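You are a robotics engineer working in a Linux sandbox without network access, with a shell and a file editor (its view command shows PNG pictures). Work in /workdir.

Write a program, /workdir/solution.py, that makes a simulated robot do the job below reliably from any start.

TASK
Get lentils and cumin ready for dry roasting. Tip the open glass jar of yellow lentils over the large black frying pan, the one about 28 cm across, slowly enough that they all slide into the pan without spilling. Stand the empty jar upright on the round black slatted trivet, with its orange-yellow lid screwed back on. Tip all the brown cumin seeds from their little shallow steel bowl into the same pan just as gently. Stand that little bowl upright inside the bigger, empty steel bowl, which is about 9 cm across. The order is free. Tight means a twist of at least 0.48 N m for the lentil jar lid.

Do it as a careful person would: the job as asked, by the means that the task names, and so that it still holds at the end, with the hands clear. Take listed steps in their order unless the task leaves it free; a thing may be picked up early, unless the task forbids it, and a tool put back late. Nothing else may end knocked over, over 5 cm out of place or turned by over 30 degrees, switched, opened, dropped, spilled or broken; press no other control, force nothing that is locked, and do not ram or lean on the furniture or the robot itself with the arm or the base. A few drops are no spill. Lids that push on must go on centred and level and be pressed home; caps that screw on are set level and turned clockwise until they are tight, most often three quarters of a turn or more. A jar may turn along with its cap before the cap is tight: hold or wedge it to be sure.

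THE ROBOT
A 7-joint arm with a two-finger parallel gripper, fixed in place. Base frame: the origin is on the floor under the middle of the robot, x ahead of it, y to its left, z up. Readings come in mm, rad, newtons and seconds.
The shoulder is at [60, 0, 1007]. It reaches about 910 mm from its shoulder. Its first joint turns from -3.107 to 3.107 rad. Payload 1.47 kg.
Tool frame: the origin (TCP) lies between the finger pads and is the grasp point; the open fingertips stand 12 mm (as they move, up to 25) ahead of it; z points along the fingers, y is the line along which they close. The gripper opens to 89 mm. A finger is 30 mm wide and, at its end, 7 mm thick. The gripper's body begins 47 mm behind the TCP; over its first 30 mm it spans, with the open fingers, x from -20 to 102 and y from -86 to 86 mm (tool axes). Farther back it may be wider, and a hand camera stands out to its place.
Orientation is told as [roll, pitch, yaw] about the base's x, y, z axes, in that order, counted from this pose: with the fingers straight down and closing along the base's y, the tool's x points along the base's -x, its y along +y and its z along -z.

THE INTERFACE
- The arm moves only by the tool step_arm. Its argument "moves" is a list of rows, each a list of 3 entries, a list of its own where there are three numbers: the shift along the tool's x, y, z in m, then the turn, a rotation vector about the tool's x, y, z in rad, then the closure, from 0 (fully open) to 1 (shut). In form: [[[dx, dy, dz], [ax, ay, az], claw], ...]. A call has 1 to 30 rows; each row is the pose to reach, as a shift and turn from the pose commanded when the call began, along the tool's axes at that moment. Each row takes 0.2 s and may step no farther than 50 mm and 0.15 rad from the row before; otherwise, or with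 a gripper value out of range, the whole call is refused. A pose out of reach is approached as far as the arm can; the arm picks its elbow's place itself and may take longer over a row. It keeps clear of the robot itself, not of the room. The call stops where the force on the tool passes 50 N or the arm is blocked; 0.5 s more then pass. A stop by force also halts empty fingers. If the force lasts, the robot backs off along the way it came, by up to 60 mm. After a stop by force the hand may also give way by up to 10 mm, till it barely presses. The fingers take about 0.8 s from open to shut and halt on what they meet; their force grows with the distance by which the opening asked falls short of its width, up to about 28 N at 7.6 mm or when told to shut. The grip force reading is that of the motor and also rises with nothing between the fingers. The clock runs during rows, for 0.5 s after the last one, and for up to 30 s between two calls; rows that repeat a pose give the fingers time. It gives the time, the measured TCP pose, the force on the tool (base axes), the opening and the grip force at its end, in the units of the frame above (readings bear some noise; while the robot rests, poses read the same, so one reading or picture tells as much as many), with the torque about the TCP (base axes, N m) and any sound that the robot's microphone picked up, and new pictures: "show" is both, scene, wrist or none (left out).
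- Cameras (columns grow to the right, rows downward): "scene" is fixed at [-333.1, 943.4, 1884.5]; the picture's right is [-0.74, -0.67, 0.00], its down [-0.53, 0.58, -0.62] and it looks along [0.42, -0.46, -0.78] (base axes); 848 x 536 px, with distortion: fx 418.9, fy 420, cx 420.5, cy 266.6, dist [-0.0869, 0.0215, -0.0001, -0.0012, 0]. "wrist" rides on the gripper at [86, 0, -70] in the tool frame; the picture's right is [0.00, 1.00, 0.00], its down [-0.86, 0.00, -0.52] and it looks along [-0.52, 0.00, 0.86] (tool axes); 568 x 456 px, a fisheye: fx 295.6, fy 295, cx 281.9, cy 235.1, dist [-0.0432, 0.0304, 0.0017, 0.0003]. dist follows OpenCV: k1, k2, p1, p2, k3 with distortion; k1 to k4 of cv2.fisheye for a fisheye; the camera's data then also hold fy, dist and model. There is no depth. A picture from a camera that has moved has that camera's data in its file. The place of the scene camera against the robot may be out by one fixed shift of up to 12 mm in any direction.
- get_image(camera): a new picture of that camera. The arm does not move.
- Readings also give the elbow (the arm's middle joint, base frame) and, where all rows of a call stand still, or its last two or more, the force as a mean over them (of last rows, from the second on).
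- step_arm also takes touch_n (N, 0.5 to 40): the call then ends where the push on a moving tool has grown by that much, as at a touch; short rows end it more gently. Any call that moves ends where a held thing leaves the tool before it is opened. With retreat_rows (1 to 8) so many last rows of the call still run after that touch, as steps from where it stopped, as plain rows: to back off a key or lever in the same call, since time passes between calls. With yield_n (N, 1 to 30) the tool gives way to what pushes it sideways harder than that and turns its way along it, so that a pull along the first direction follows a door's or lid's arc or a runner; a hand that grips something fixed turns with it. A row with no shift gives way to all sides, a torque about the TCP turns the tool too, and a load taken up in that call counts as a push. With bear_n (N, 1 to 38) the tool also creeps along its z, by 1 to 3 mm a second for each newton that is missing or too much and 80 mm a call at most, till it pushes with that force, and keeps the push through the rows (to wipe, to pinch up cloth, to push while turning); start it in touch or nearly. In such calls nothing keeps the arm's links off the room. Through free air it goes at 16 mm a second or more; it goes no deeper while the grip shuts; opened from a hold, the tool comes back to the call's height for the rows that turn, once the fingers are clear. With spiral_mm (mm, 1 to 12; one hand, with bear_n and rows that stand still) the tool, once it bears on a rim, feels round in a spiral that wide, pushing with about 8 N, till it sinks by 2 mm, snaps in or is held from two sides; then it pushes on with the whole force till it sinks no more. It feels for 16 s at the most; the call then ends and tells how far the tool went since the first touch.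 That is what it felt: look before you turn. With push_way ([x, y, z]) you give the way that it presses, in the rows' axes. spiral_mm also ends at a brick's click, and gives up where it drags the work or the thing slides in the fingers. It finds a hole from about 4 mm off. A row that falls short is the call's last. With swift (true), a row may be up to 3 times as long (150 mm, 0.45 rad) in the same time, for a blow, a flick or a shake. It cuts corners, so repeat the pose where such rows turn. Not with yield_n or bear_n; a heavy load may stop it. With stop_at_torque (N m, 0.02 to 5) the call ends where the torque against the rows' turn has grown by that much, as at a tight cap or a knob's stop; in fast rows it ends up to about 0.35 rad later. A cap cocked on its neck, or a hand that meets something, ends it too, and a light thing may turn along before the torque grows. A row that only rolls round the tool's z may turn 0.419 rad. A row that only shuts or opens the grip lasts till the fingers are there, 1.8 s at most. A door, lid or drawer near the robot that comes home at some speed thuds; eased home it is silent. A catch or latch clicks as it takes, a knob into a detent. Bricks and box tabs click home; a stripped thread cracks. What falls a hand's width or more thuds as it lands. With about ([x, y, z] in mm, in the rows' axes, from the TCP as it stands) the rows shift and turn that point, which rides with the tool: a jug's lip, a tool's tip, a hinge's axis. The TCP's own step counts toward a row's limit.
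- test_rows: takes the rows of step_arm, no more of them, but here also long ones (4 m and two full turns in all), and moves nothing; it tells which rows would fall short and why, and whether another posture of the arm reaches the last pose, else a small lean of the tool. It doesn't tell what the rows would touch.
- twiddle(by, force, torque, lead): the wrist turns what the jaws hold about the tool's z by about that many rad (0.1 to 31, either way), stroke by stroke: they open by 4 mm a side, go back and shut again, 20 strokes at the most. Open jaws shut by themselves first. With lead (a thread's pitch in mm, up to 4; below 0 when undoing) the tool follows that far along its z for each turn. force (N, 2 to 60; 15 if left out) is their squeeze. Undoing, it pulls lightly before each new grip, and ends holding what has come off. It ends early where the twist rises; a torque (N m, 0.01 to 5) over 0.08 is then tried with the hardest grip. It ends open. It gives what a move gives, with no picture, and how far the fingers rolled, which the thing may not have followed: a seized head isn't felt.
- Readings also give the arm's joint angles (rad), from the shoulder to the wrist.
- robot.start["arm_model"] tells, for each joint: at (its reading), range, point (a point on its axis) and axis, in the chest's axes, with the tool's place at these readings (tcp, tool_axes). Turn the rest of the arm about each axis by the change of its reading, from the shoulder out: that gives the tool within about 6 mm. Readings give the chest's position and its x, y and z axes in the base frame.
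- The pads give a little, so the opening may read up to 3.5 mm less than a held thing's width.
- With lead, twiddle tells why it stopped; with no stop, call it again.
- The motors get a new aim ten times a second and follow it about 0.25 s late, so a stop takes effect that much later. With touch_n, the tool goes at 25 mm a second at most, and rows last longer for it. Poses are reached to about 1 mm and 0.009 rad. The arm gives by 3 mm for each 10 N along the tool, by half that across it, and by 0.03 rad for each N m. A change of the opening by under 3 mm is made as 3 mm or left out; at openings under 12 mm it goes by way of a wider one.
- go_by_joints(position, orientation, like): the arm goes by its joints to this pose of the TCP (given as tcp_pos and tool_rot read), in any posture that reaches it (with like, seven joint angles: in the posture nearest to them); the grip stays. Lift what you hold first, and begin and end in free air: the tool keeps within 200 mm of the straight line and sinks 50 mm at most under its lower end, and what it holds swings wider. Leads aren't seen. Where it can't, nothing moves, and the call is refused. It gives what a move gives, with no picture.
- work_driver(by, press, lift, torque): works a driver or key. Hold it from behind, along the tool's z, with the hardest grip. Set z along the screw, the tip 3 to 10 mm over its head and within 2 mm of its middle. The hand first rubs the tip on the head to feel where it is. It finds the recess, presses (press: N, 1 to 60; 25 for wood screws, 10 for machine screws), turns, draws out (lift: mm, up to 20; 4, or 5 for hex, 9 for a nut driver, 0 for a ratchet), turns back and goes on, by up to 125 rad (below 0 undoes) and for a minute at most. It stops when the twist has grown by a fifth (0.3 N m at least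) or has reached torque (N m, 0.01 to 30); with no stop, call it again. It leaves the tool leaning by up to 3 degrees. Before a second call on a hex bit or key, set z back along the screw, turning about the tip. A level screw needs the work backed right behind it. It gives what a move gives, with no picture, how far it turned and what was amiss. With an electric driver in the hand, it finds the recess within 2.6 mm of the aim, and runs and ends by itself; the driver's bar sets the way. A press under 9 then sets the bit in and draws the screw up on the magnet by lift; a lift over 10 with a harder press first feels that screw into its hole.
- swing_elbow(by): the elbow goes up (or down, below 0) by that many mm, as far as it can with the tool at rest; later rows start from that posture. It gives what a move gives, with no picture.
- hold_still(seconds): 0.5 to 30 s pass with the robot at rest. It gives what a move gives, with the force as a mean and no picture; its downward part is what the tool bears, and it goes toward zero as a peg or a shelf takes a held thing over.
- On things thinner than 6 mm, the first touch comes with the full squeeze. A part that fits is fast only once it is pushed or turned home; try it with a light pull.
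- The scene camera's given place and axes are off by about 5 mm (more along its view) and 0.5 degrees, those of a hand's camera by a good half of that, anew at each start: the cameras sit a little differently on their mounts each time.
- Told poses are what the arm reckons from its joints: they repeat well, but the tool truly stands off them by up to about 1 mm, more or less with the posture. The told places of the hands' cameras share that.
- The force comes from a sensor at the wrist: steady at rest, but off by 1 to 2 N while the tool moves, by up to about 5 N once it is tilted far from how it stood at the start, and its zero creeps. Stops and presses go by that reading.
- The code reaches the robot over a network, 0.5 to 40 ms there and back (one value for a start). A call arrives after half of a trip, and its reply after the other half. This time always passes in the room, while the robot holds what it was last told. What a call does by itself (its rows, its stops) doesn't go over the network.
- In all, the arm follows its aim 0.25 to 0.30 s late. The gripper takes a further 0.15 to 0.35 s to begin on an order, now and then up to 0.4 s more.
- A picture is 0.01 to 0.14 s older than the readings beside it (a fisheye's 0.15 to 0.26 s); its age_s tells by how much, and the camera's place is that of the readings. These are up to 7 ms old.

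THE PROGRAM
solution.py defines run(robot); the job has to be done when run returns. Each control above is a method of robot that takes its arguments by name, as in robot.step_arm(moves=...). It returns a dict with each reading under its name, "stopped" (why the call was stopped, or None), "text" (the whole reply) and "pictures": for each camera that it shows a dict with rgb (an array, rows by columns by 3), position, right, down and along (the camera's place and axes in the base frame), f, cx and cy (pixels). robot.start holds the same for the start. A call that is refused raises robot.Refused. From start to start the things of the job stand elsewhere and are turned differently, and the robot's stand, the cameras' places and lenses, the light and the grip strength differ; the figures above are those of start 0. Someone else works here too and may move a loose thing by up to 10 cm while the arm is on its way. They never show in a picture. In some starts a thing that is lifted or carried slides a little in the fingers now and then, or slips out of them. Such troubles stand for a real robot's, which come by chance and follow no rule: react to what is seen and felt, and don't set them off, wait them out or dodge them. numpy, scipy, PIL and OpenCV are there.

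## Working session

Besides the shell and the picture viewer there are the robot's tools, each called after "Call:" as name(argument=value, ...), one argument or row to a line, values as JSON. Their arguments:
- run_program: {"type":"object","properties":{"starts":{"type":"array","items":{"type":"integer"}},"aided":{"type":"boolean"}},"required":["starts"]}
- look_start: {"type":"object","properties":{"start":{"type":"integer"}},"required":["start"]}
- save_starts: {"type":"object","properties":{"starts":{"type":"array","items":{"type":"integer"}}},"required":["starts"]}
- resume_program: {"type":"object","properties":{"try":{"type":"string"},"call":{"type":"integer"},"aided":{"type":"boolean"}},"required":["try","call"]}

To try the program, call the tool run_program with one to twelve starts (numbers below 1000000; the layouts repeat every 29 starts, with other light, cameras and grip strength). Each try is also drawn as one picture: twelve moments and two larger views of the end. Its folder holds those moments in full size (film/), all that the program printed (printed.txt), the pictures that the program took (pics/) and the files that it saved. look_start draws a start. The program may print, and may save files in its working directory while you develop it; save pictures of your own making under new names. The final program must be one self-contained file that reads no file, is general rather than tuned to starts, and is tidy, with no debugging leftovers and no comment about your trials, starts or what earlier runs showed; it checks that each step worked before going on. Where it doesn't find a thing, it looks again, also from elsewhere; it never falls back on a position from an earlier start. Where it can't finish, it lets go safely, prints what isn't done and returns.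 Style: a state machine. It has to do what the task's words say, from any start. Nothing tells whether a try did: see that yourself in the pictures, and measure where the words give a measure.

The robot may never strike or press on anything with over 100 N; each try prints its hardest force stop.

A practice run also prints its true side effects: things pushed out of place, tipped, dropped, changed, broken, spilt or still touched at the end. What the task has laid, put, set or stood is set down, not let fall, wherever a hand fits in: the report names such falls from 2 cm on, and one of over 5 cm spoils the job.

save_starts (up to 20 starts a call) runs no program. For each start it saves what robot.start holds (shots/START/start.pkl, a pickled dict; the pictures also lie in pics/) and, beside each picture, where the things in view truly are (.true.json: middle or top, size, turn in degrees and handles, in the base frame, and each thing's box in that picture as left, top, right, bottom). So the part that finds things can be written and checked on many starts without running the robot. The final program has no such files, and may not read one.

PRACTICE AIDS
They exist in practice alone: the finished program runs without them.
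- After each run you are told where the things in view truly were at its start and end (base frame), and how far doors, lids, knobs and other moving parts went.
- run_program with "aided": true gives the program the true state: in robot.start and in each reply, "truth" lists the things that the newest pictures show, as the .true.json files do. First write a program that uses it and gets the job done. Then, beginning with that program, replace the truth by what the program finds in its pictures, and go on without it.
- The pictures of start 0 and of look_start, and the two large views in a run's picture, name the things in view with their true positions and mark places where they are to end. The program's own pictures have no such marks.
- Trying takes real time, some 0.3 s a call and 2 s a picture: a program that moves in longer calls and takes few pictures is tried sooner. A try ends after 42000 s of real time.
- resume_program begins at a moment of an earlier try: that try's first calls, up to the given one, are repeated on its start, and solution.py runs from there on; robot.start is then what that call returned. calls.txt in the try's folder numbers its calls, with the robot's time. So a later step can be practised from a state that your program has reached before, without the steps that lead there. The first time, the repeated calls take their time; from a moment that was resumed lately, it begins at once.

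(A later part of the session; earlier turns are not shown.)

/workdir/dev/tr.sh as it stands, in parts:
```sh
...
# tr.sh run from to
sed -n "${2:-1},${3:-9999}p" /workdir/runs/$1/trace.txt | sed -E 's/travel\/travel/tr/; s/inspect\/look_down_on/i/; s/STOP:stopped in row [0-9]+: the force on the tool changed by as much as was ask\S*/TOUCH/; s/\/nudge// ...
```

View /workdir/view/a.png

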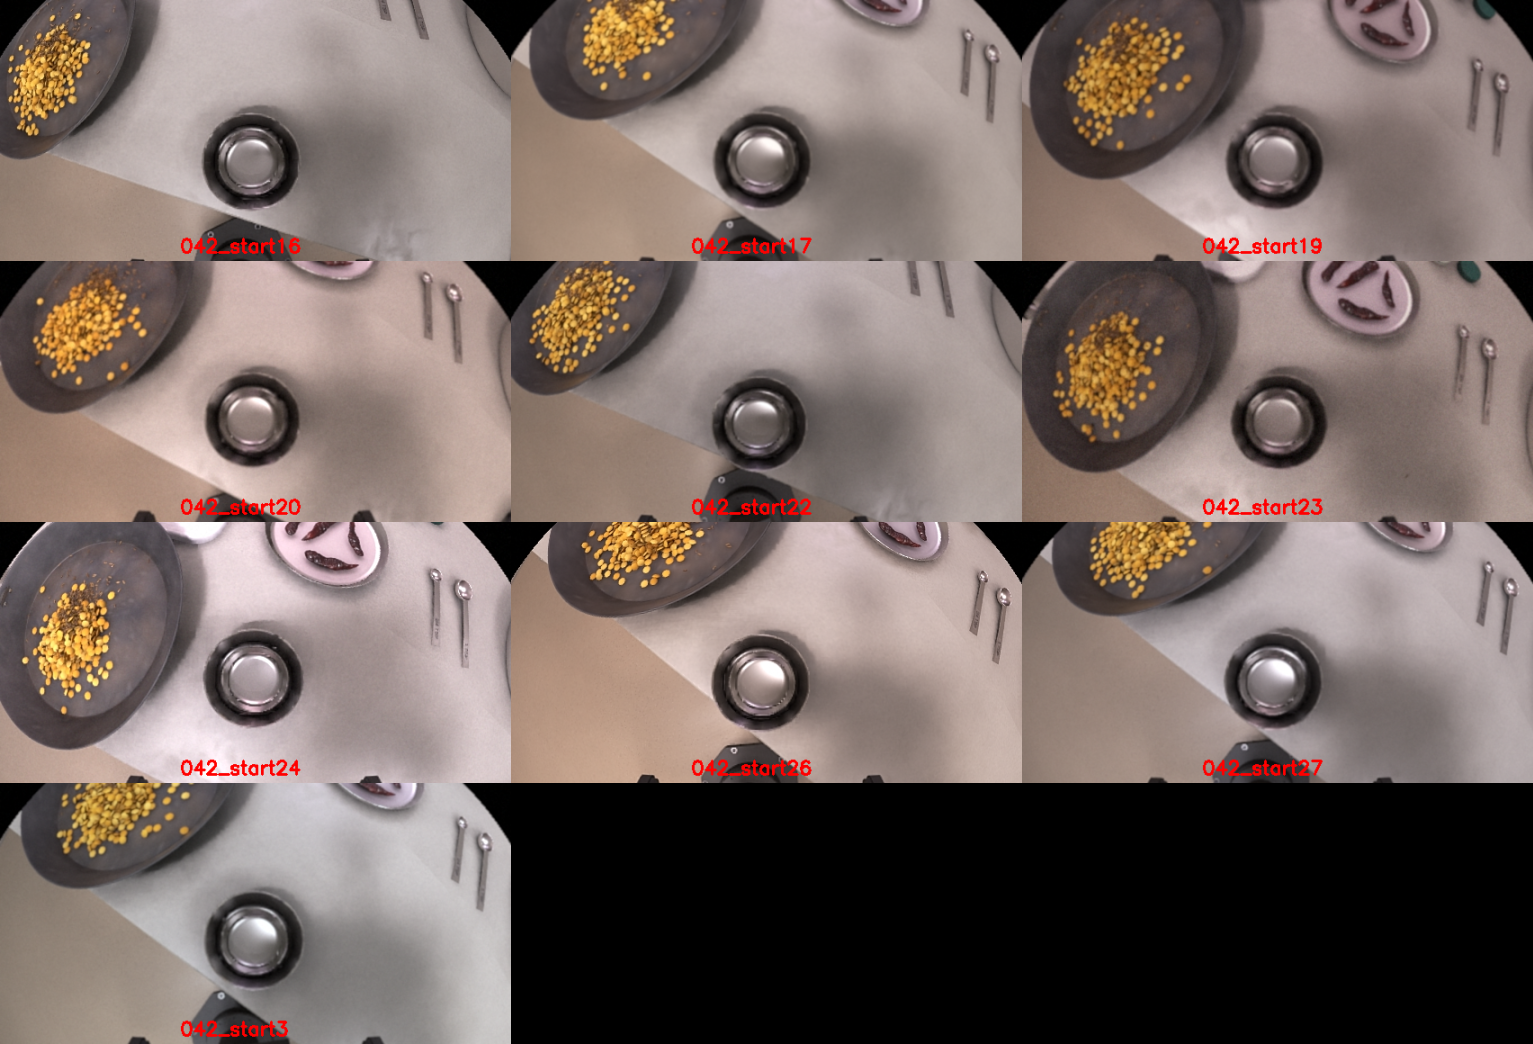

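```bash
cd /workdir && grep "tighten_lid/press" runs/042_start19/trace.txt | sed -E 's/tighten_lid\/press_and_twist//; s/\/nudge//; s/, /,/g; s/ g8[0-9.]+//; s/\[.stops so far[^]]*\]//; s/STOP:stopped in //; s/the force on the tool passed its limit/F/; s/\(the.*\|/|/' | awk 'NR<4 || !/q\[/ || 1' | sed -E '4,$s/q\[[^]]*\] //' | awk '{$2=""; print}' | cut -c1-130 | grep -v "F\[[^]]*,[123][0-9]\.[0-9]\] T.* |$" | sed -n 1,75p
```

```text
118  /travel/go [521.9,-49.1,1089.2] F[-0.1,0.1,0.3] T-0.01 q[0.5,-0.1,-0.6,1.7,-0.0,1.4,-2.1] |
119  /still_at/look
120  /go [521.3,-49.6,1007.5] F[-0.2,0.1,0.5] T0.0 q[0.5,-0.1,-0.6,2.0,-0.0,1.2,-2.1] |
121  /touch_down [521.4,-49.6,1007.5] F[-0.2,0.1,0.5] T0.0 |
122  /touch_down [521.2,-49.9,995.2] F[-0.8,-0.2,0.9] T-0.01 row 8: the force on the tool changed by as much as was aske |
123  /touch_down [521.4,-49.8,995.1] F[-0.5,0.1,2.4] T-0.01 |
126  /bear_down [522.2,-49.1,994.4] F[-9.5,2.1,43.9] T-0.08 |
127  /bear_down [522.0,-48.7,994.4] F[-4.2,1.6,45.9] T-0.07 |
128  /bear_down [521.8,-48.7,994.3] F[-4.6,1.5,47.9] T-0.03 |
129  /bear_down [522.5,-48.1,995.8] F[-1.3,0.3,4.7] T-0.05 row 2: F at 57 N |
132  /bear_down [523.4,-48.5,994.4] F[-6.4,0.0,44.1] T-0.05 |
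133  /bear_down [523.2,-48.1,994.5] F[-5.1,1.2,45.4] T-0.09 |
134  /bear_down [523.5,-48.3,995.7] F[-3.1,-0.7,6.0] T-0.06 row 1: F at 57 N |
137  /bear_down [524.0,-48.7,996.0] F[-2.9,0.2,6.9] T-0.07 row 2: F at 53 N |
138  [524.6,-49.0,995.8] F[-2.3,-0.5,5.8] T0.04 | jar [521,-47,976] y121 t0; lid [521,-47,1034] y-144 t0
141  /bear_down [524.7,-48.7,994.9] F[-7.8,1.5,44.4] T-0.01 |
142  /bear_down [524.6,-48.8,994.5] F[-6.2,0.8,45.5] T-0.06 |
143  /bear_down [524.7,-48.4,994.2] F[-3.7,0.4,46.3] T-0.05 |
144  /bear_down [524.6,-48.4,994.2] F[-0.8,0.4,45.7] T-0.05 |
145  /bear_down [524.6,-48.4,994.2] F[-3.0,0.7,47.5] T-0.06 |
146  /bear_down [524.5,-48.4,994.2] F[1.4,-0.5,46.5] T-0.05 |
147  /bear_down [524.4,-48.2,994.2] F[0.6,0.1,46.5] T-0.04 |
148  [524.2,-49.6,994.3] F[-0.7,-2.5,46.4] T0.55 | jar [522,-48,976] y114 t0; lid [522,-48,1034] y-161 t0
149  /bear_down [524.2,-49.6,994.3] F[0.3,0.1,46.1] T0.32 |
150  [524.4,-50.2,995.4] F[-4.2,-0.2,7.2] T-0.01 row 12: F at 59 N | jar [522,-48,977] y107 t0; lid [522,-48,1034] y-168 t0
153  /bear_down [524.4,-50.5,994.5] F[-8.1,-0.7,44.9] T0.04 |
154  /bear_down [524.5,-50.3,994.3] F[-2.7,0.4,42.6] T-0.03 |
155  /bear_down [524.8,-50.5,995.6] F[-4.3,-0.7,7.3] T-0.03 row 2: F at 59 N |
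158  /bear_down [524.9,-50.4,994.3] F[-7.4,1.5,50.4] T-0.1 |
160  /bear_down [525.0,-50.3,994.1] F[-3.9,0.3,45.4] T0.0 |
161  /bear_down [525.0,-50.3,994.1] F[-2.2,0.6,46.8] T-0.02 |
162  /bear_down [524.8,-50.3,994.1] F[1.3,-0.4,46.0] T-0.03 |
163  /bear_down [524.8,-50.0,994.2] F[-0.4,0.5,47.7] T-0.04 |
164  [525.1,-50.0,995.7] F[-3.9,-0.4,6.4] T0.01 row 17: F at 56 N | jar [523,-48,977] y98 t0; lid [523,-48,1034] y-178 t0
167  /bear_down [525.2,-50.0,994.6] F[-9.0,0.9,45.1] T-0.02 |
168  /bear_down [525.4,-49.9,994.2] F[-2.7,0.4,42.9] T-0.03 |
169  /bear_down [525.6,-49.9,995.6] F[-4.5,0.1,7.6] T-0.02 row 2: F at 57 N |
172  /bear_down [525.5,-49.9,994.7] F[-10.0,0.9,46.9] T-0.01 |
173  /bear_down [525.6,-49.8,994.8] F[-0.3,0.8,40.7] T-0.02 |
174  /bear_down [525.8,-49.9,995.8] F[-4.8,-0.2,7.8] T-0.02 row 2: F at 51 N |
177  /bear_down [525.7,-49.9,994.6] F[-9.9,0.5,45.4] T-0.02 |
178  /bear_down [525.5,-49.9,994.4] F[-5.9,0.1,47.4] T0.0 |
179  [526.0,-49.9,995.6] F[-4.1,-0.6,7.5] T0.02 row 9: F at 56 N | jar [524,-48,977] y93 t0; lid [524,-48,1034] y177 t0
182  /bear_down [526.1,-50.3,994.7] F[-9.4,0.8,45.3] T-0.03 |
183  /bear_down [526.0,-50.3,994.5] F[-6.5,-0.1,45.2] T-0.02 |
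184  /bear_down [526.0,-50.3,994.5] F[-1.1,0.3,45.4] T-0.04 |
185  /bear_down [526.3,-49.9,995.5] F[-4.4,-0.5,7.3] T-0.01 row 2: F at 54 N |
188  /bear_down [526.4,-50.2,994.5] F[-8.6,0.8,45.4] T-0.03 |
189  /bear_down [526.1,-50.2,994.1] F[-4.8,0.2,44.8] T-0.03 |
190  /bear_down [526.0,-50.2,994.4] F[-2.9,0.1,46.2] T-0.01 |
191  /bear_down [526.2,-50.0,994.1] F[-2.2,1.8,47.0] T-0.07 |
192  /bear_down [526.1,-50.0,994.1] F[2.0,0.4,44.8] T-0.04 |
193  /bear_down [526.2,-50.0,994.1] F[-2.0,0.4,48.6] T-0.03 |
194  [526.5,-49.8,995.5] F[-4.1,0.0,6.9] T0.01 row 3: F at 58 N |
197  /bear_down [527.0,-49.8,994.7] F[-9.2,0.8,45.4] T-0.02 |
198  /bear_down [527.0,-49.9,994.4] F[-3.9,2.0,44.6] T-0.06 |
199  /bear_down [526.9,-49.9,994.4] F[-4.6,-0.2,46.3] T-0.02 |
200  /bear_down [527.3,-49.5,995.6] F[-3.9,-0.5,6.8] T0.0 row 2: F at 54 N |
203  /bear_down [527.2,-49.7,994.8] F[-5.8,0.7,44.9] T-0.04 |
204  /bear_down [527.1,-49.8,994.6] F[-3.6,2.2,45.7] T-0.09 |
205  /bear_down [527.0,-49.7,994.2] F[-5.4,0.0,45.1] T-0.03 |
206  /bear_down [527.0,-49.7,994.2] F[-0.6,-0.9,45.5] T-0.03 |
207  /bear_down [527.0,-49.7,994.1] F[-1.2,-0.7,47.1] T-0.03 |
208  [527.2,-49.1,994.2] F[-2.6,-0.2,47.1] T0.56 | jar [525,-46,976] y77 t0; lid [525,-46,1034] y161 t0
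209  [520.5,-48.9,1008.9] F[-0.2,0.2,0.1] T-0.02 | lid [524,-47,1034] y159 t0
```

```bash
cd /workdir && wc -l dev/main.py && sed -n 1,360p dev/main.py
```

```text
1028 dev/main.py
"""Tips the lentils and the cumin into the frying pan and puts the jar and the little bowl away.

Lengths are in mm and angles in rad. A "height" is counted from the counter top.
Every thing of the job is round, so the wrist camera finds it as a level circle of known size.
"""
from contextlib import suppress
from dataclasses import dataclass, replace

import cv2
import numpy as np
from scipy import ndimage
from scipy.optimize import least_squares, minimize
from scipy.spatial.transform import Rotation
from scipy.special import expit

rad = np.radians
UP = np.array([0., 0., 1.])
TOOL_ZERO = np.diag([-1., 1., -1.])     # the tool's axes at roll = pitch = yaw = 0
SHOULDER = np.array([60., 0.])
CAMERA = np.array([86., 0., -70.])      # in the tool's axes
OPEN = 89.
COUNTER = 915.
TRAVEL = 175.                           # at this height the fingers pass over everything
SIDE_REACH = 440.                       # nearer than this the arm cannot fold for a side grip
TIGHT = 0.48                            # N m
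TWIST = 0.62                            # N m, the most that the lid is given
PRESS = 47.                             # N, just under the arm's force stop
MAX_TRIES = 8
GOALS = {'lentils': 'the lentils in the pan',
         'lid': 'the lid screwed tight on the jar',
         'jar': 'the jar on the trivet',
         'cumin': 'the cumin in the pan',
         'bowl': 'the little bowl in the steel bowl'}


class Setback(Exception):
    """A step did not work out; its state is begun afresh."""


# ---------------------------------------------------------------- geometry

def turn(vector):
    return Rotation.from_rotvec(vector).as_matrix()


def turn_vector(matrix):
    return Rotation.from_matrix(matrix).as_rotvec()


def heading(azimuth):
    return np.array([np.cos(azimuth), np.sin(azimuth), 0.])


def bearing(point):
    return np.arctan2(point[1] - SHOULDER[1], point[0] - SHOULDER[0])


def apart(a, b):
    return np.linalg.norm(np.asarray(a)[..., :2] - np.asarray(b)[..., :2], axis=-1)


def reach(point):
    return apart(point, SHOULDER)


def at(place, height):
    return np.array([place[0], place[1], COUNTER + height])


def polar(azimuth, distance, height=0.):
    return at(SHOULDER, height) + distance * heading(azimuth)


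SPOKES = np.array([heading(a) for a in np.linspace(0, 2 * np.pi, 96, endpoint=False)])


def rings(place, height, radii):
    """Points on level circles, as [radius, spoke, xyz]; the height may differ by spoke."""
    return at(place, 0) + np.reshape(height, (-1, 1)) * UP + np.reshape(radii, (-1, 1, 1)) * SPOKES


@dataclass(frozen=True)
class Pose:
    """A tool pose. With no lean the fingers point down; they lean out towards the azimuth."""
    point: np.ndarray
    azimuth: float
    lean: float = 0.
    roll: float = 0.

    @property
    def axes(self):
        return (turn([0, 0, self.azimuth]) @ turn([0, -self.lean, 0])
                @ np.diag([1., -1., -1.]) @ turn([0, 0, self.roll]))

    @property
    def height(self):
        return self.point[2] - COUNTER

    def shifted(self, by):
        return replace(self, point=self.point + by)

    def raised_to(self, height):
        return replace(self, point=at(self.point, height))


def bent(pose):
    """A side pose made flat enough to keep the wrist bent: loaded and straight, the arm shakes."""
    return replace(pose, lean=max(pose.lean, rad(47 + pose.height / 8))) if pose.lean > rad(40) else pose


def facing(place, height, lean=0., roll=0., short=0.):
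    """The pose at a place, or that much short of it, with the hand in line with the shoulder."""
    azimuth = bearing(place)
    return Pose(at(place, height) - short * heading(azimuth), azimuth, lean, roll)


def camera_over(place, height, lean=rad(20), short=0.):
    pose = facing(place, height, lean, short=short)
    return pose.shifted(-pose.axes @ CAMERA)


def between(a, b, step, angle, arc):
    """Rows from one pose to another, in a line or in an arc round the shoulder."""
    swing = abs(b.azimuth - a.azimuth) + abs(b.lean - a.lean) + abs(b.roll - a.roll)
    length = np.linalg.norm(b.point - a.point) * (1.3 if arc else 1)
    poses = []
    for t in np.linspace(0, 1, int(np.ceil(max(length / step, swing / angle, 1))) + 1)[1:]:
        def mix(of):
            return of(a) + t * (of(b) - of(a))
        point = mix(lambda p: p.point)
        if arc:
            point = polar(mix(lambda p: bearing(p.point)), mix(lambda p: reach(p.point)), point[2] - COUNTER)
        poses.append(Pose(point, mix(lambda p: p.azimuth), mix(lambda p: p.lean), mix(lambda p: p.roll)))
    return poses


def fingertip(gap):
    """How far the fingertips stand ahead of the TCP."""
    return 25 - 13 * (gap / OPEN) ** 3


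def hand_outline(gap):
    """Points on the outside of fingers, gripper and wrist, in the tool's axes."""
    half = gap / 2
    slices = np.array([(fingertip(gap), -15, 15, half + 7), (-25, -15, 15, half + 28),
                       (-47, -20, 20, half + 42), (-77, -20, 102, half + 42),
                       (-90, -38, 102, 50), (-170, -45, 45, 50)])
    points = [(x, y * width, z)
              for a, b in zip(slices, slices[1:]) for z, low, high, width in np.linspace(a, b, 5)
              for x in (low, high) for y in np.linspace(-1, 1, 9)]
    return np.array(points + [(-120, y, z) for y in (-45, 0, 45) for z in (-200, -245, -290)])


# ---------------------------------------------------------------- the things

ANY = (-9, 9)
WARM_INSIDE, DARK_INSIDE = (0, -1), (1, 0)


@dataclass(frozen=True)
class Band:
    """A ring of a thing, with its range of log brightness and log warmth against its surround."""
    height: float
    radii: tuple
    bright: tuple = ANY
    warm: tuple = ANY


@dataclass(frozen=True)
class Kind:
    """The size of a thing, and how it looks in one of its conditions."""
    name: str
    radius: float
    height: float
    rim: float                  # radius of the circle that is looked for
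    rim_height: float
    edge: tuple                 # how brightness and warmth change outward across that circle
    bands: tuple
    alone: bool = True          # it has bare counter round it
    base: float = 0.            # height of what it stands on


NEUTRAL = (-0.25, 0.2)
PAN = Kind('frying pan', 140, 50, 138.5, 50, DARK_INSIDE,
           (Band(50, (115, 132), (-9, -0.15), NEUTRAL),), alone=False)
TRIVET = Kind('trivet', 90, 18, 89.3, 18, DARK_INSIDE, (Band(18, (60, 87), (-9, -0.15), NEUTRAL),))
LID = Kind('lid', 34.5, 15, 34, 15, WARM_INSIDE, (Band(15, (5, 31), (-0.6, 9), (0.3, 9)),))
JAR = Kind('jar', 39, 123, 34.5, 106, WARM_INSIDE, (Band(106, (32, 33.5), warm=(0.12, 9)),))
CAPPED_JAR = Kind('jar', 39, 127, 34, 127, WARM_INSIDE, (Band(127, (5, 31), warm=(0.3, 9)),), alone=False)
CUMIN = Kind('little bowl', 31, 22, 29.5, 22, (1, -0.5), (Band(15, (3, 22), (-9, -0.4), (0.2, 0.7)),))
LITTLE_BOWL = Kind('little bowl', 31, 22, 30, 22, DARK_INSIDE,
                   (Band(22, (25, 28.5), (-9, -0.3), NEUTRAL), Band(22, (31.5, 34), (-0.2, 9))))
STEEL_BOWL = Kind('steel bowl', 44, 40, 43, 40, DARK_INSIDE,
                  (Band(40, (3, 40), warm=NEUTRAL), Band(4, (36.5, 39), bright=(-9, -0.2))))
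JAR_ON_TRIVET = replace(CAPPED_JAR, base=TRIVET.height)
HANGING_BOWL = replace(LITTLE_BOWL, bands=(), base=30)
NESTED_BOWL = replace(LITTLE_BOWL, rim=25, rim_height=2, edge=(-1, 0), alone=False, base=4,
                      bands=(Band(22, (32, 36), bright=(-9, -0.5)),))


def within_reach(kind, place):
    return 250 < reach(place) < 720 + kind.radius and rad(-60) < bearing(place) < rad(106)


def outline(kind, place, margin=2.):
    levels = ((0, kind.radius), (0.8 * kind.height, kind.radius), (kind.height, kind.rim))
    return np.vstack([rings(place, kind.base + height, radius + margin)[0] for height, radius in levels])


# ---------------------------------------------------------------- seeing

class View:
    """A wrist picture as log brightness, log warmth (red over blue) and marks of edges."""

    def __init__(self, picture, tcp, tool, gap, mount):
        self.picture = picture
        self.origin = picture['position'] + tool @ mount
        self.axes = np.column_stack([picture['right'], picture['down'], picture['along']])
        log = np.log(cv2.GaussianBlur(picture['rgb'].astype(np.float32), (0, 0), 0.9) + 12)
        colour = np.dstack([log.mean(2), log[..., 0] - log[..., 2]])
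        slope = np.sqrt(sum((g ** 2).sum(2) for g in self.slopes(colour)))
        self.layers = np.dstack([colour, slope > max(0.04, 3 * np.median(slope))])
        self.clear = np.zeros(slope.shape, np.uint8)
        cv2.circle(self.clear, (int(picture['cx']), int(picture['cy'])), int(picture['f']), 1, -1)
        self.clear[int(picture['cy'] + 0.58 * picture['f']):] = 0
        half, tip = gap / 2, fingertip(gap) + 2
        finger = ((half - 2, tip), (half + 9, tip), (half - 2, -30), (half + 20, -20))
        link = ((half, -18), (half + 36, -28), (half + 36, -50), (half / 2, -50))
        for side in (-1, 1):
            for part in (finger, link):
                self.hide(tcp + np.array([(x, side * y, z) for x in (-15, 17) for y, z in part]) @ tool.T)

    @staticmethod
    def slopes(image):
        return [cv2.Sobel(image, cv2.CV_32F, *way, scale=1 / 8) for way in ((1, 0), (0, 1))]

    def pixels(self, points):
        p = self.picture
        local = (points - self.origin) @ self.axes
        side = np.hypot(local[..., 0], local[..., 1]) + 1e-9
        angle = np.arctan2(side, local[..., 2])
        scale = angle * np.polyval([*p['dist'][::-1], 1], np.minimum(angle, 1.3) ** 2) / side
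        return (local[..., :2] * scale[..., None] * [p['f'], p['fy']] + [p['cx'], p['cy']]).astype(np.float32)

    def hide(self, points):
        cv2.fillConvexPoly(self.clear, cv2.convexHull(self.pixels(points).astype(np.int32)), 0)

    def sample(self, points):
        """The layers at a 2-D array of points, and which of the points are in view."""
        pixels = self.pixels(points)
        return (cv2.remap(self.layers, pixels, None, cv2.INTER_LINEAR, borderMode=cv2.BORDER_REPLICATE),
                cv2.remap(self.clear, pixels, None, cv2.INTER_NEAREST) > 0)

    def pixel_size(self, place, height):
        return np.linalg.norm(at(place, height) - self.origin) / self.picture['f']

    def near_side(self, kind, place):
        """The spokes on which the camera sees the thing's outer wall."""
        return SPOKES @ (self.origin - at(place, 0)) > kind.radius

    def circles(self, kind, place, within):
        """Centres of circles like the rim, each with the share of its visible part that is edge."""
        height = kind.base + kind.rim_height
        step = max(self.pixel_size(place, height), kind.rim / 40)
        ticks = np.arange(-within - kind.rim, within + kind.rim, step)
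        grid = at(place, height) + np.dstack([*np.meshgrid(ticks, ticks), np.zeros((len(ticks),) * 2)])
        plan, seen = self.sample(grid)
        gx, gy = self.slopes(plan[..., :2])
        weight = seen / ((gx ** 2 + gy ** 2).sum(2) + 0.02 ** 2)
        size = int(kind.rim / step) + 4
        v, u = np.mgrid[-size:size + 1, -size:size + 1]
        ring = np.exp(-0.5 * (np.hypot(u, v) - kind.rim / step) ** 2)
        ring, twice = ring / ring.sum(), 2 * np.arctan2(v, u)

        def gather(image, kernel):
            return cv2.filter2D(image.astype(np.float32), -1, kernel, borderType=cv2.BORDER_CONSTANT)
        share = (gather((gx ** 2 - gy ** 2).sum(2) * weight, ring * np.cos(twice))
                 + gather(2 * (gx * gy).sum(2) * weight, ring * np.sin(twice)))
        share /= np.maximum(gather(seen, ring), 0.7 if kind.alone else 0.35)
        peaks = (share == ndimage.maximum_filter(share, 7)) & (share > 0.25) & (apart(grid, place) < within)
        return [(share[peaks][k], grid[peaks][k][:2]) for k in np.argsort(-share[peaks])[:12]]

    def surround(self, kind, place):
        height = kind.base + np.where(self.near_side(kind, place), 0, kind.height)
        values, seen = self.sample(rings(place, height, kind.radius + np.arange(8, 26, 2)))
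        return values[seen]

    def likeness(self, kind, place):
        """From 0 to 1: how well the colours at a place suit the kind."""
        around = self.surround(kind, place)
        if len(around) < 100:
            return 0.
        score = np.clip(2 - 4 * around[:, 2].mean(), 0.2, 1) if kind.alone else 1.
        for band in kind.bands:
            values, seen = self.sample(rings(place, kind.base + band.height, np.linspace(*band.radii, 6)))
            if not seen.any():
                return 0.
            contrast = np.median(values[seen], 0) - np.median(around, 0)
            for value, (low, high) in zip(contrast, (band.bright, band.warm)):
                score *= np.clip(1 + min(value - low, high - value) / 0.1, 0.3, 1)
        return score

    def fit(self, kind, place):
        """Centre and radius of the rim, from its edge along the spokes."""
        height, radius = kind.base + kind.rim_height, kind.rim
        for width in np.array([4., 3., 2.]) * max(1, self.pixel_size(place, height)):
            radii = radius + np.linspace(-width, width, 31)
            outer, seen = self.sample(rings(place, height, radii + 0.7))
            step = (outer - self.sample(rings(place, height, radii - 0.7))[0])[..., :2] @ kind.edge
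            use = seen.all(0) & (step.max(0) > 0.02) & ~self.near_side(kind, place)
            if use.sum() < 20:
                break
            spokes, found = SPOKES[use, :2], radii[step.argmax(0)][use]
            *shift, radius = least_squares(
                lambda v: np.append(spokes @ v[:2] + v[2] - found, 2 * (v[2] - kind.rim)),
                [0, 0, radius], loss='soft_l1', f_scale=0.4).x
            place = place + shift
        return place, radius

    def sightings(self, kind, place, within):
        """(score, place) of all that might be the thing, best first."""
        found = [(share * self.likeness(kind, centre), centre)
                 for share, centre in self.circles(kind, place, within)]
        return sorted(found, key=lambda sighting: -sighting[0])

    def locate(self, kind, place, within, sure=0.45, possible=lambda place: True):
        found = [centre for score, centre in self.sightings(kind, place, within) if score > sure and possible(centre)]
        return self.fit(kind, found[0])[0] if found else None

    def held_lid(self, tcp, tool):
        """From its outline: the lid's middle along the tool's x and z, and its tilt times its radius."""
        def misfit(guess, width):
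            middle, axes = tcp + tool @ [guess[0], 0, guess[1]], tool @ turn([0, guess[2] / LID.rim, 0])
            near = SPOKES @ axes.T @ (self.origin - middle) > LID.rim
            radii = LID.rim + width * np.linspace(-1, 1, 6)
            points = radii[:, None, None] * SPOKES + np.outer(near - 0.5, UP) * LID.height
            bright, warm, _ = np.moveaxis(self.sample(middle + points @ axes.T)[0], -1, 0)
            orange = warm if width > 2 else np.exp(bright) * np.sinh(warm / 2) / 15     # linear for the fine fit
            return -np.tanh((orange[:3] - orange[3:]).mean(0)).mean()

        def refine(guess):
            for width in (8, 3, 1.2):
                options = dict(initial_simplex=guess + np.eye(4, 3) * width / 2, xatol=0.05)
                guess = minimize(misfit, guess, width, 'Nelder-Mead', options=options).x
            return guess

        return min((refine(np.array([0, LID_AHEAD + by, 0])) for by in (0, -10)), key=lambda fit: misfit(fit, 1.2))

    def covered(self, kind, place, radius, warmth):
        """The area (mm2) of a vessel's floor that has the warm colour of food."""
        radii = np.arange(0.5, radius)
        values, seen = self.sample(rings(place, 5, radii))
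        warm = seen & (values[..., 1] - np.median(self.surround(kind, place)[:, 1]) > warmth)
        return warm.mean(1) @ (2 * np.pi * radii)


# ---------------------------------------------------------------- moving

class Arm:
    def __init__(self, robot):
```

```bash
cd /workdir && sed -n 360,720p dev/main.py
```

```text
    def __init__(self, robot):
        self.robot, self.reply = robot, robot.start
        self.claw = 0.
        self.pose = None        # the pose last aimed at

    @property
    def point(self):
        return np.array(self.reply['tcp_pos'], float)

    @property
    def axes(self):
        return Rotation.from_euler('xyz', self.reply['tool_rot']).as_matrix() @ TOOL_ZERO

    @property
    def height(self):
        return self.point[2] - COUNTER

    @property
    def gap(self):
        return self.reply['finger_gap']

    @property
    def twisted(self):
        """Whether the elbow has wandered to the side."""
        return abs(self.reply['joint angles'][2]) > 1.

    @property
    def force(self):
        return np.array(self.reply.get('mean force', self.reply['contact_force']))

    @property
    def torque(self):
        return np.array(self.reply['torque'])

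    def row(self, shift, rotation):
        """A row of step_arm from a shift and a turn in the base's axes."""
        return [(self.axes.T @ shift / 1000).tolist(), (self.axes.T @ rotation).tolist(), self.claw]

    def unfold(self, pose):
        """Goes to a pose by the joints, with the elbow up and the wrist untwisted."""
        like = [pose.azimuth, 0, 0, 1.6 + 0.7 * pose.lean, 0, 1.5 - 1.7 * pose.lean, pose.roll]
        angles = Rotation.from_matrix(pose.axes @ TOOL_ZERO.T).as_euler('xyz')
        try:
            self.reply = self.robot.go_by_joints(position=pose.point.tolist(), orientation=angles.tolist(),
                                                 like=[float(q) for q in like])
        except self.robot.Refused:
            return False
        self.pose = pose
        return True

    def follow(self, poses, **options):
        """Runs through the poses; False where the arm stopped or fell short."""
        def miss(pose):
            return np.linalg.norm(pose.point - self.point) + 150 * np.linalg.norm(turn_vector(pose.axes @ self.axes.T))

        for first in range(0, len(poses), 30):
            part = poses[first:first + 30]
            askew = turn_vector(part[0].axes @ self.axes.T)
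            if np.linalg.norm(askew) > 0.14:
                self.nudge(rotation=askew, rows=int(np.linalg.norm(askew) / 0.1) + 1)
            moves = [self.row(pose.point - self.point, turn_vector(pose.axes @ self.axes.T)) for pose in part]
            self.reply = self.robot.step_arm(moves=moves, **options)
            self.pose = part[-1]
            if self.reply['stopped'] or miss(self.pose) > 12:
                self.pose = replace(min(part, key=miss), point=self.point)
                return False
        return True

    def go(self, pose, step=30., angle=0.1, arc=False, rest=0, **options):
        for _ in range(3):
            if self.follow(between(self.pose, pose, step, angle, arc) + [pose] * rest, **options):
                return
            why = self.reply['stopped'] or 'out of reach'
            if 'body' not in why:
                break
            self.reply = self.robot.swing_elbow(by=100)     # up and away from the robot's body
        raise Setback(f'the arm did not get there: {why}')

    def rise(self, height, step=20.):
        for _ in range(3):
            if self.height < height - 5:
                self.follow(between(self.pose, self.pose.raised_to(height), step, 0.1, False))

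    def nudge(self, shift=np.zeros(3), rotation=np.zeros(3), rows=1, rest=0, **options):
        """Moves on from the commanded pose, which under load is not the measured one."""
        moves = [self.row(shift * min(k / rows, 1), rotation * min(k / rows, 1)) for k in range(1, rows + rest + 1)]
        self.reply = self.robot.step_arm(moves=moves, **options)
        rolled = turn_vector(self.pose.axes.T @ self.axes)[2]
        self.pose = replace(self.pose, point=self.point, roll=self.pose.roll + rolled)

    def touch_down(self, lowest, force=3.):
        """Sinks till the tool or what it holds bears on something; False if it never does."""
        self.nudge(rest=2)
        free = self.force[2]
        for _ in range(4):
            before = self.height
            self.nudge(UP * (lowest - before), rows=int(np.clip((before - lowest) / 2, 1, 30)), touch_n=force)
            if not self.reply['stopped']:
                return self.force[2] - free > force / 2
            self.nudge(-UP, rest=2)
            if self.force[2] - free > force / 4 or self.height > before - 0.3:
                return True
        return False

    def set_gap(self, gap):
        self.claw = float(np.clip(1 - gap / OPEN, 0, 1))
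        self.nudge()


# ---------------------------------------------------------------- grips

@dataclass(frozen=True)
class Grip:
    """How a thing is taken: the TCP's place against it, the openings and the way in."""
    height: float
    opening: float              # gap on the way in and out
    width: tuple                # gaps that show the thing is held
    lean: float = 0.
    short: float = 0.           # towards the shoulder from the thing's axis
    hover: float = 60.          # the way in begins that much higher
    back: float = 0.            # and that much nearer to the shoulder
    holding: float = 0.         # gap that is asked for to hold the thing

    def pose(self, place, base=0., roll=0.):
        return facing(place, base + self.height, self.lean, roll, self.short)

    def above(self, pose):
        return pose.shifted(self.hover * UP - self.back * heading(pose.azimuth))


JAR_SIDE = Grip(76, OPEN, (72, 81), rad(72), short=3, hover=85, back=27)
JAR_TOP = Grip(97, OPEN, (72, 81), rad(20), short=3, hover=75, back=10)
LID_TOP = Grip(20.5, 82, (63, 72), hover=70)
BOWL_SIDE = Grip(31, 74, (55, 64), rad(52), short=9)
BOWL_TOP = Grip(27, 74, (55, 64))
BOWL_INSIDE = Grip(35, 13, (36, 44), holding=40)    # fingers spread in it leave room for the steel bowl
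LID_AHEAD = LID_TOP.height - LID.height / 2         # from the TCP to the held lid's middle
LID_ON_NECK = 135.5             # heights of the TCP: holding the lid where its thread begins,
LID_ON_RIM = 144.               # holding it on the jar's rim,
PALM_ON_LID = 80.               # and with the palm on the screwed-down lid


@dataclass(frozen=True)
class Tipping:
    """How a vessel is rolled over the pan, and where the TCP stands from the pan's middle."""
    safe: float                 # up to this roll nothing runs out
    last: float
    short: float
    aside: float


JAR_TIPPING = Tipping(rad(-55), rad(-163), -15, 30)
BOWL_TIPPING = Tipping(rad(-20), rad(-150), 5, 5)


@dataclass
class Load:
    kind: Kind
    grip: Grip
    taken_from: np.ndarray
    taken_at: Pose
    shape: np.ndarray           # its outline in the tool's axes


# ---------------------------------------------------------------- the job

class Job:
    def __init__(self, robot):
        self.robot, self.arm = robot, Arm(robot)
        self.mount = np.zeros(3)    # the wrist camera's error, in the tool's axes
        self.places = {}            # name: (kind, place) as last seen
        self.view = None
        self.load = None
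        self.grid = self.clutter = None
        self.tipped = []            # names of the vessels, once for each tipping
        self.done = set()           # keys of GOALS

    # ------------------------------------------------------------ looking

    def place(self, kind):
        return self.places[kind.name][1]

    def note(self, kind, place):
        self.places[kind.name] = (kind, np.array(place[:2]))

    def others(self, kind):
        return [known for name, known in self.places.items() if name != kind.name]

    def look(self, at_load=False):
        arm = self.arm
        picture = self.robot.get_image(camera='wrist')['pictures']['wrist']
        self.view = View(picture, arm.point, arm.axes, arm.gap, self.mount)
        if self.load and not at_load:
            self.view.hide(arm.point + self.load.shape @ arm.axes.T)
        return self.view

    def look_down_on(self, kind, place):
        height = kind.base + (350 if kind is PAN else 270)
        self.travel(camera_over(place, height, short=max(reach(place) - 740, 30 if self.load else 0)))
        return self.look()

    def vacant(self, kind, place):
        """Whether the thing could stand there, for all that is known of the others."""
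        return all(apart(place, other) > its.radius + kind.radius - 15
                   for its, other in self.others(kind) if its.base == kind.base)

    def inspect(self, kind, guess):
        """Looks straight down on a place, and follows the thing if it stands off it."""
        for _ in range(3):
            if guess is None or not within_reach(kind, guess):
                break
            place = self.look_down_on(kind, guess).locate(kind, guess, 135, possible=lambda p: self.vacant(kind, p))
            if place is not None and apart(place, guess) < 15:
                self.note(kind, place)
                return place
            guess = place
        return None

    def still_at(self, kind, place, tolerance, held=False):
        """Looks from where the hand is whether a thing stands where it is expected."""
        seen = self.look(held).locate(replace(kind, alone=False), place, tolerance + 5, sure=0.3)
        return seen is not None and apart(seen, place) < tolerance

    def sweep(self, again=False):
        views = []
        azimuths = rad([95, 65, 35, 5, -25] if again else [95, 55, 15, -25])
        for azimuth in sorted(azimuths, reverse=self.arm.pose.azimuth > azimuths.mean()):
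            self.travel(camera_over(polar(azimuth, 440 if again else 510), 340 if again else 420, rad(31)))
            views.append(self.look())
        return views

    def search(self, kind, views):
        """Inspects the likeliest places that the views show."""
        found = [sighting for view in views for sighting in view.sightings(kind, view.origin, 380)]
        tried = []
        for _, guess in sorted(found, key=lambda sighting: -sighting[0]):
            if (len(tried) < 3 and within_reach(kind, guess) and self.vacant(kind, guess)
                    and all(apart(guess, place) > 70 for place in tried)):
                tried.append(guess)
                if (place := self.inspect(kind, guess)) is not None:
                    return place
        return None

    def find(self, kind):
        """Where a thing is now. With an empty hand the whole counter is searched if need be."""
        place = self.inspect(kind, self.place(kind)) if kind.name in self.places else None
        for again in (False, True):
            if place is None and not self.load:
                place = self.search(kind, self.sweep(again))
        if place is None:
            raise Setback(f'the {kind.name} is not to be seen')
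        return place

    def calibrate(self):
        """Measures the camera's error on the lid: between opposite views it cancels."""
        self.mount = np.zeros(3)
        seen = self.find(LID)
        radius = self.view.fit(LID, seen)[1]
        tool, distance = self.arm.axes, self.view.origin[2] - COUNTER - LID.height
        places = []
        for roll in rad([-90, 90]):
            self.travel(facing(seen, TRAVEL, roll=roll))
            places.append(self.look().locate(LID, seen, 20))
        if any(place is None for place in places) or apart(np.mean(places, 0), seen) > 8:
            raise Setback('the lid was moved')
        self.mount = tool.T @ np.append(np.mean(places, 0) - seen, distance * (LID.rim / radius - 1))

    def map_clutter(self, views):
        """Marks where the counter shows edges that belong to no thing of the job."""
        ticks = np.arange(-700., 700., 5.)
        self.grid = at(SHOULDER, 0) + np.dstack([*np.meshgrid(ticks, ticks), np.zeros((len(ticks),) * 2)])
        edges, looks = 0, 0.1
        for view in views:
            for kind, place in self.places.values():
                view.hide(outline(kind, place, 10))
            values, seen = view.sample(self.grid)
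            edges, looks = edges + values[..., 2] * seen, looks + seen
        self.clutter = edges / looks

    # ------------------------------------------------------------ finding room

    def clearance(self, kind, grip, pose):
        points = pose.point + hand_outline(grip.opening) @ pose.axes.T
        return min(np.maximum(apart(points, place) - its.radius, points[:, 2] - COUNTER - its.base - its.height).min()
                   for its, place in self.others(kind))

    def best_roll(self, kind, grip, place):
        return max(rad(sorted(range(-150, 151, 30), key=abs)),
                   key=lambda roll: min(self.clearance(kind, grip, grip.pose(place, roll=roll)), 20))

    def within_grip(self, kind, grip, place, margin):
        return reach(place) > SIDE_REACH and self.clearance(kind, grip, grip.pose(place)) > margin

    def free_spot(self, kind, grip):
        """The nearest bare spot, in the row of pan and trivet, where the hand can work on a thing."""
        grid, pan = self.grid[..., :2], self.place(PAN)
        row = self.place(TRIVET) - pan
        behind = np.array([-row[1], row[0]]) / np.linalg.norm(row)
        depth = (grid - pan) @ behind * np.sign((pan - SHOULDER) @ behind)
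        along = (grid - pan) @ row / (row @ row)
        good = ((reach(grid) > SIDE_REACH + 20) & (reach(grid) < 580)
                & (depth > -60) & (depth < 110) & (along > 0) & (along < 1))
        for its, place in self.others(kind):
            good &= apart(grid, place) > kind.radius + its.radius + (45 if its is LID and kind is JAR else 25)
        cost = apart(grid, self.place(kind)) + 4000 * ndimage.uniform_filter(self.clutter, int(kind.radius / 2) + 2)
        for spot in grid[good][np.argsort(cost[good])]:
            if self.within_grip(kind, grip, spot, 12):
                return spot
        raise Setback(f'there is no free spot for the {kind.name}')

    # ------------------------------------------------------------ handling

    def travel(self, pose):
        """Up, across over everything, and down; it ends at rest."""
        arm = self.arm
        if not self.load and (arm.twisted or max(pose.lean, arm.pose.lean) > rad(40)):
            arm.rise(TRAVEL + 50)
            arm.unfold(pose.raised_to(max(pose.height, TRAVEL + 50)))
        arm.rise(TRAVEL)
        self.check_load()
        arm.go(pose.raised_to(max(pose.height, TRAVEL)), 25. if self.load else 40., arc=True, rest=2)
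        if pose.height < TRAVEL - 5:
            arm.go(pose, 20., rest=2)
        self.check_load()

    def holds(self):
        return self.load is not None and self.arm.gap > self.load.grip.width[0] - 2

    def check_load(self):
        if self.load and not self.holds():
            raise Setback(f'the {self.load.kind.name} slipped out of the fingers')

    def take(self, kind, grip, roll=0.):
        arm, place = self.arm, self.place(kind)
        pose = grip.pose(place, kind.base, roll)
        self.travel(grip.above(pose))
        if not self.still_at(kind, place, 5):
            raise Setback(f'the {kind.name} was moved')
        arm.set_gap(grip.opening)
        arm.go(pose, 5., rest=1, touch_n=5)
        arm.set_gap(grip.holding)
        arm.nudge(rest=2)
        if not grip.width[0] < arm.gap < grip.width[1]:
            raise Setback(f'the fingers missed the {kind.name}')
        self.load = Load(kind, grip, place, pose, (outline(kind, place) - arm.point) @ arm.axes)

    def lift_to(self, height):
        self.arm.go(bent(self.arm.pose.raised_to(height)), 8., 0.04, rest=1)
        self.check_load()

    def headroom(self, pose):
        """The least height at which hand and load pass over all that is near a pose."""
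        points = pose.point + np.vstack([hand_outline(self.arm.gap), self.load.shape]) @ pose.axes.T
        tops = [(its.base + its.height) * (apart(points, place) < its.radius + 25)
                for its, place in self.others(self.load.kind)]
        return pose.height + 15 + np.max(COUNTER + np.array(tops) - points[:, 2])

    def carry(self, pose):
        """Takes the load over a pose, as low as the things on the way allow."""
        arm = self.arm
        height = max(map(self.headroom, [arm.pose] + between(arm.pose, pose, 10., 0.1, True)))
```

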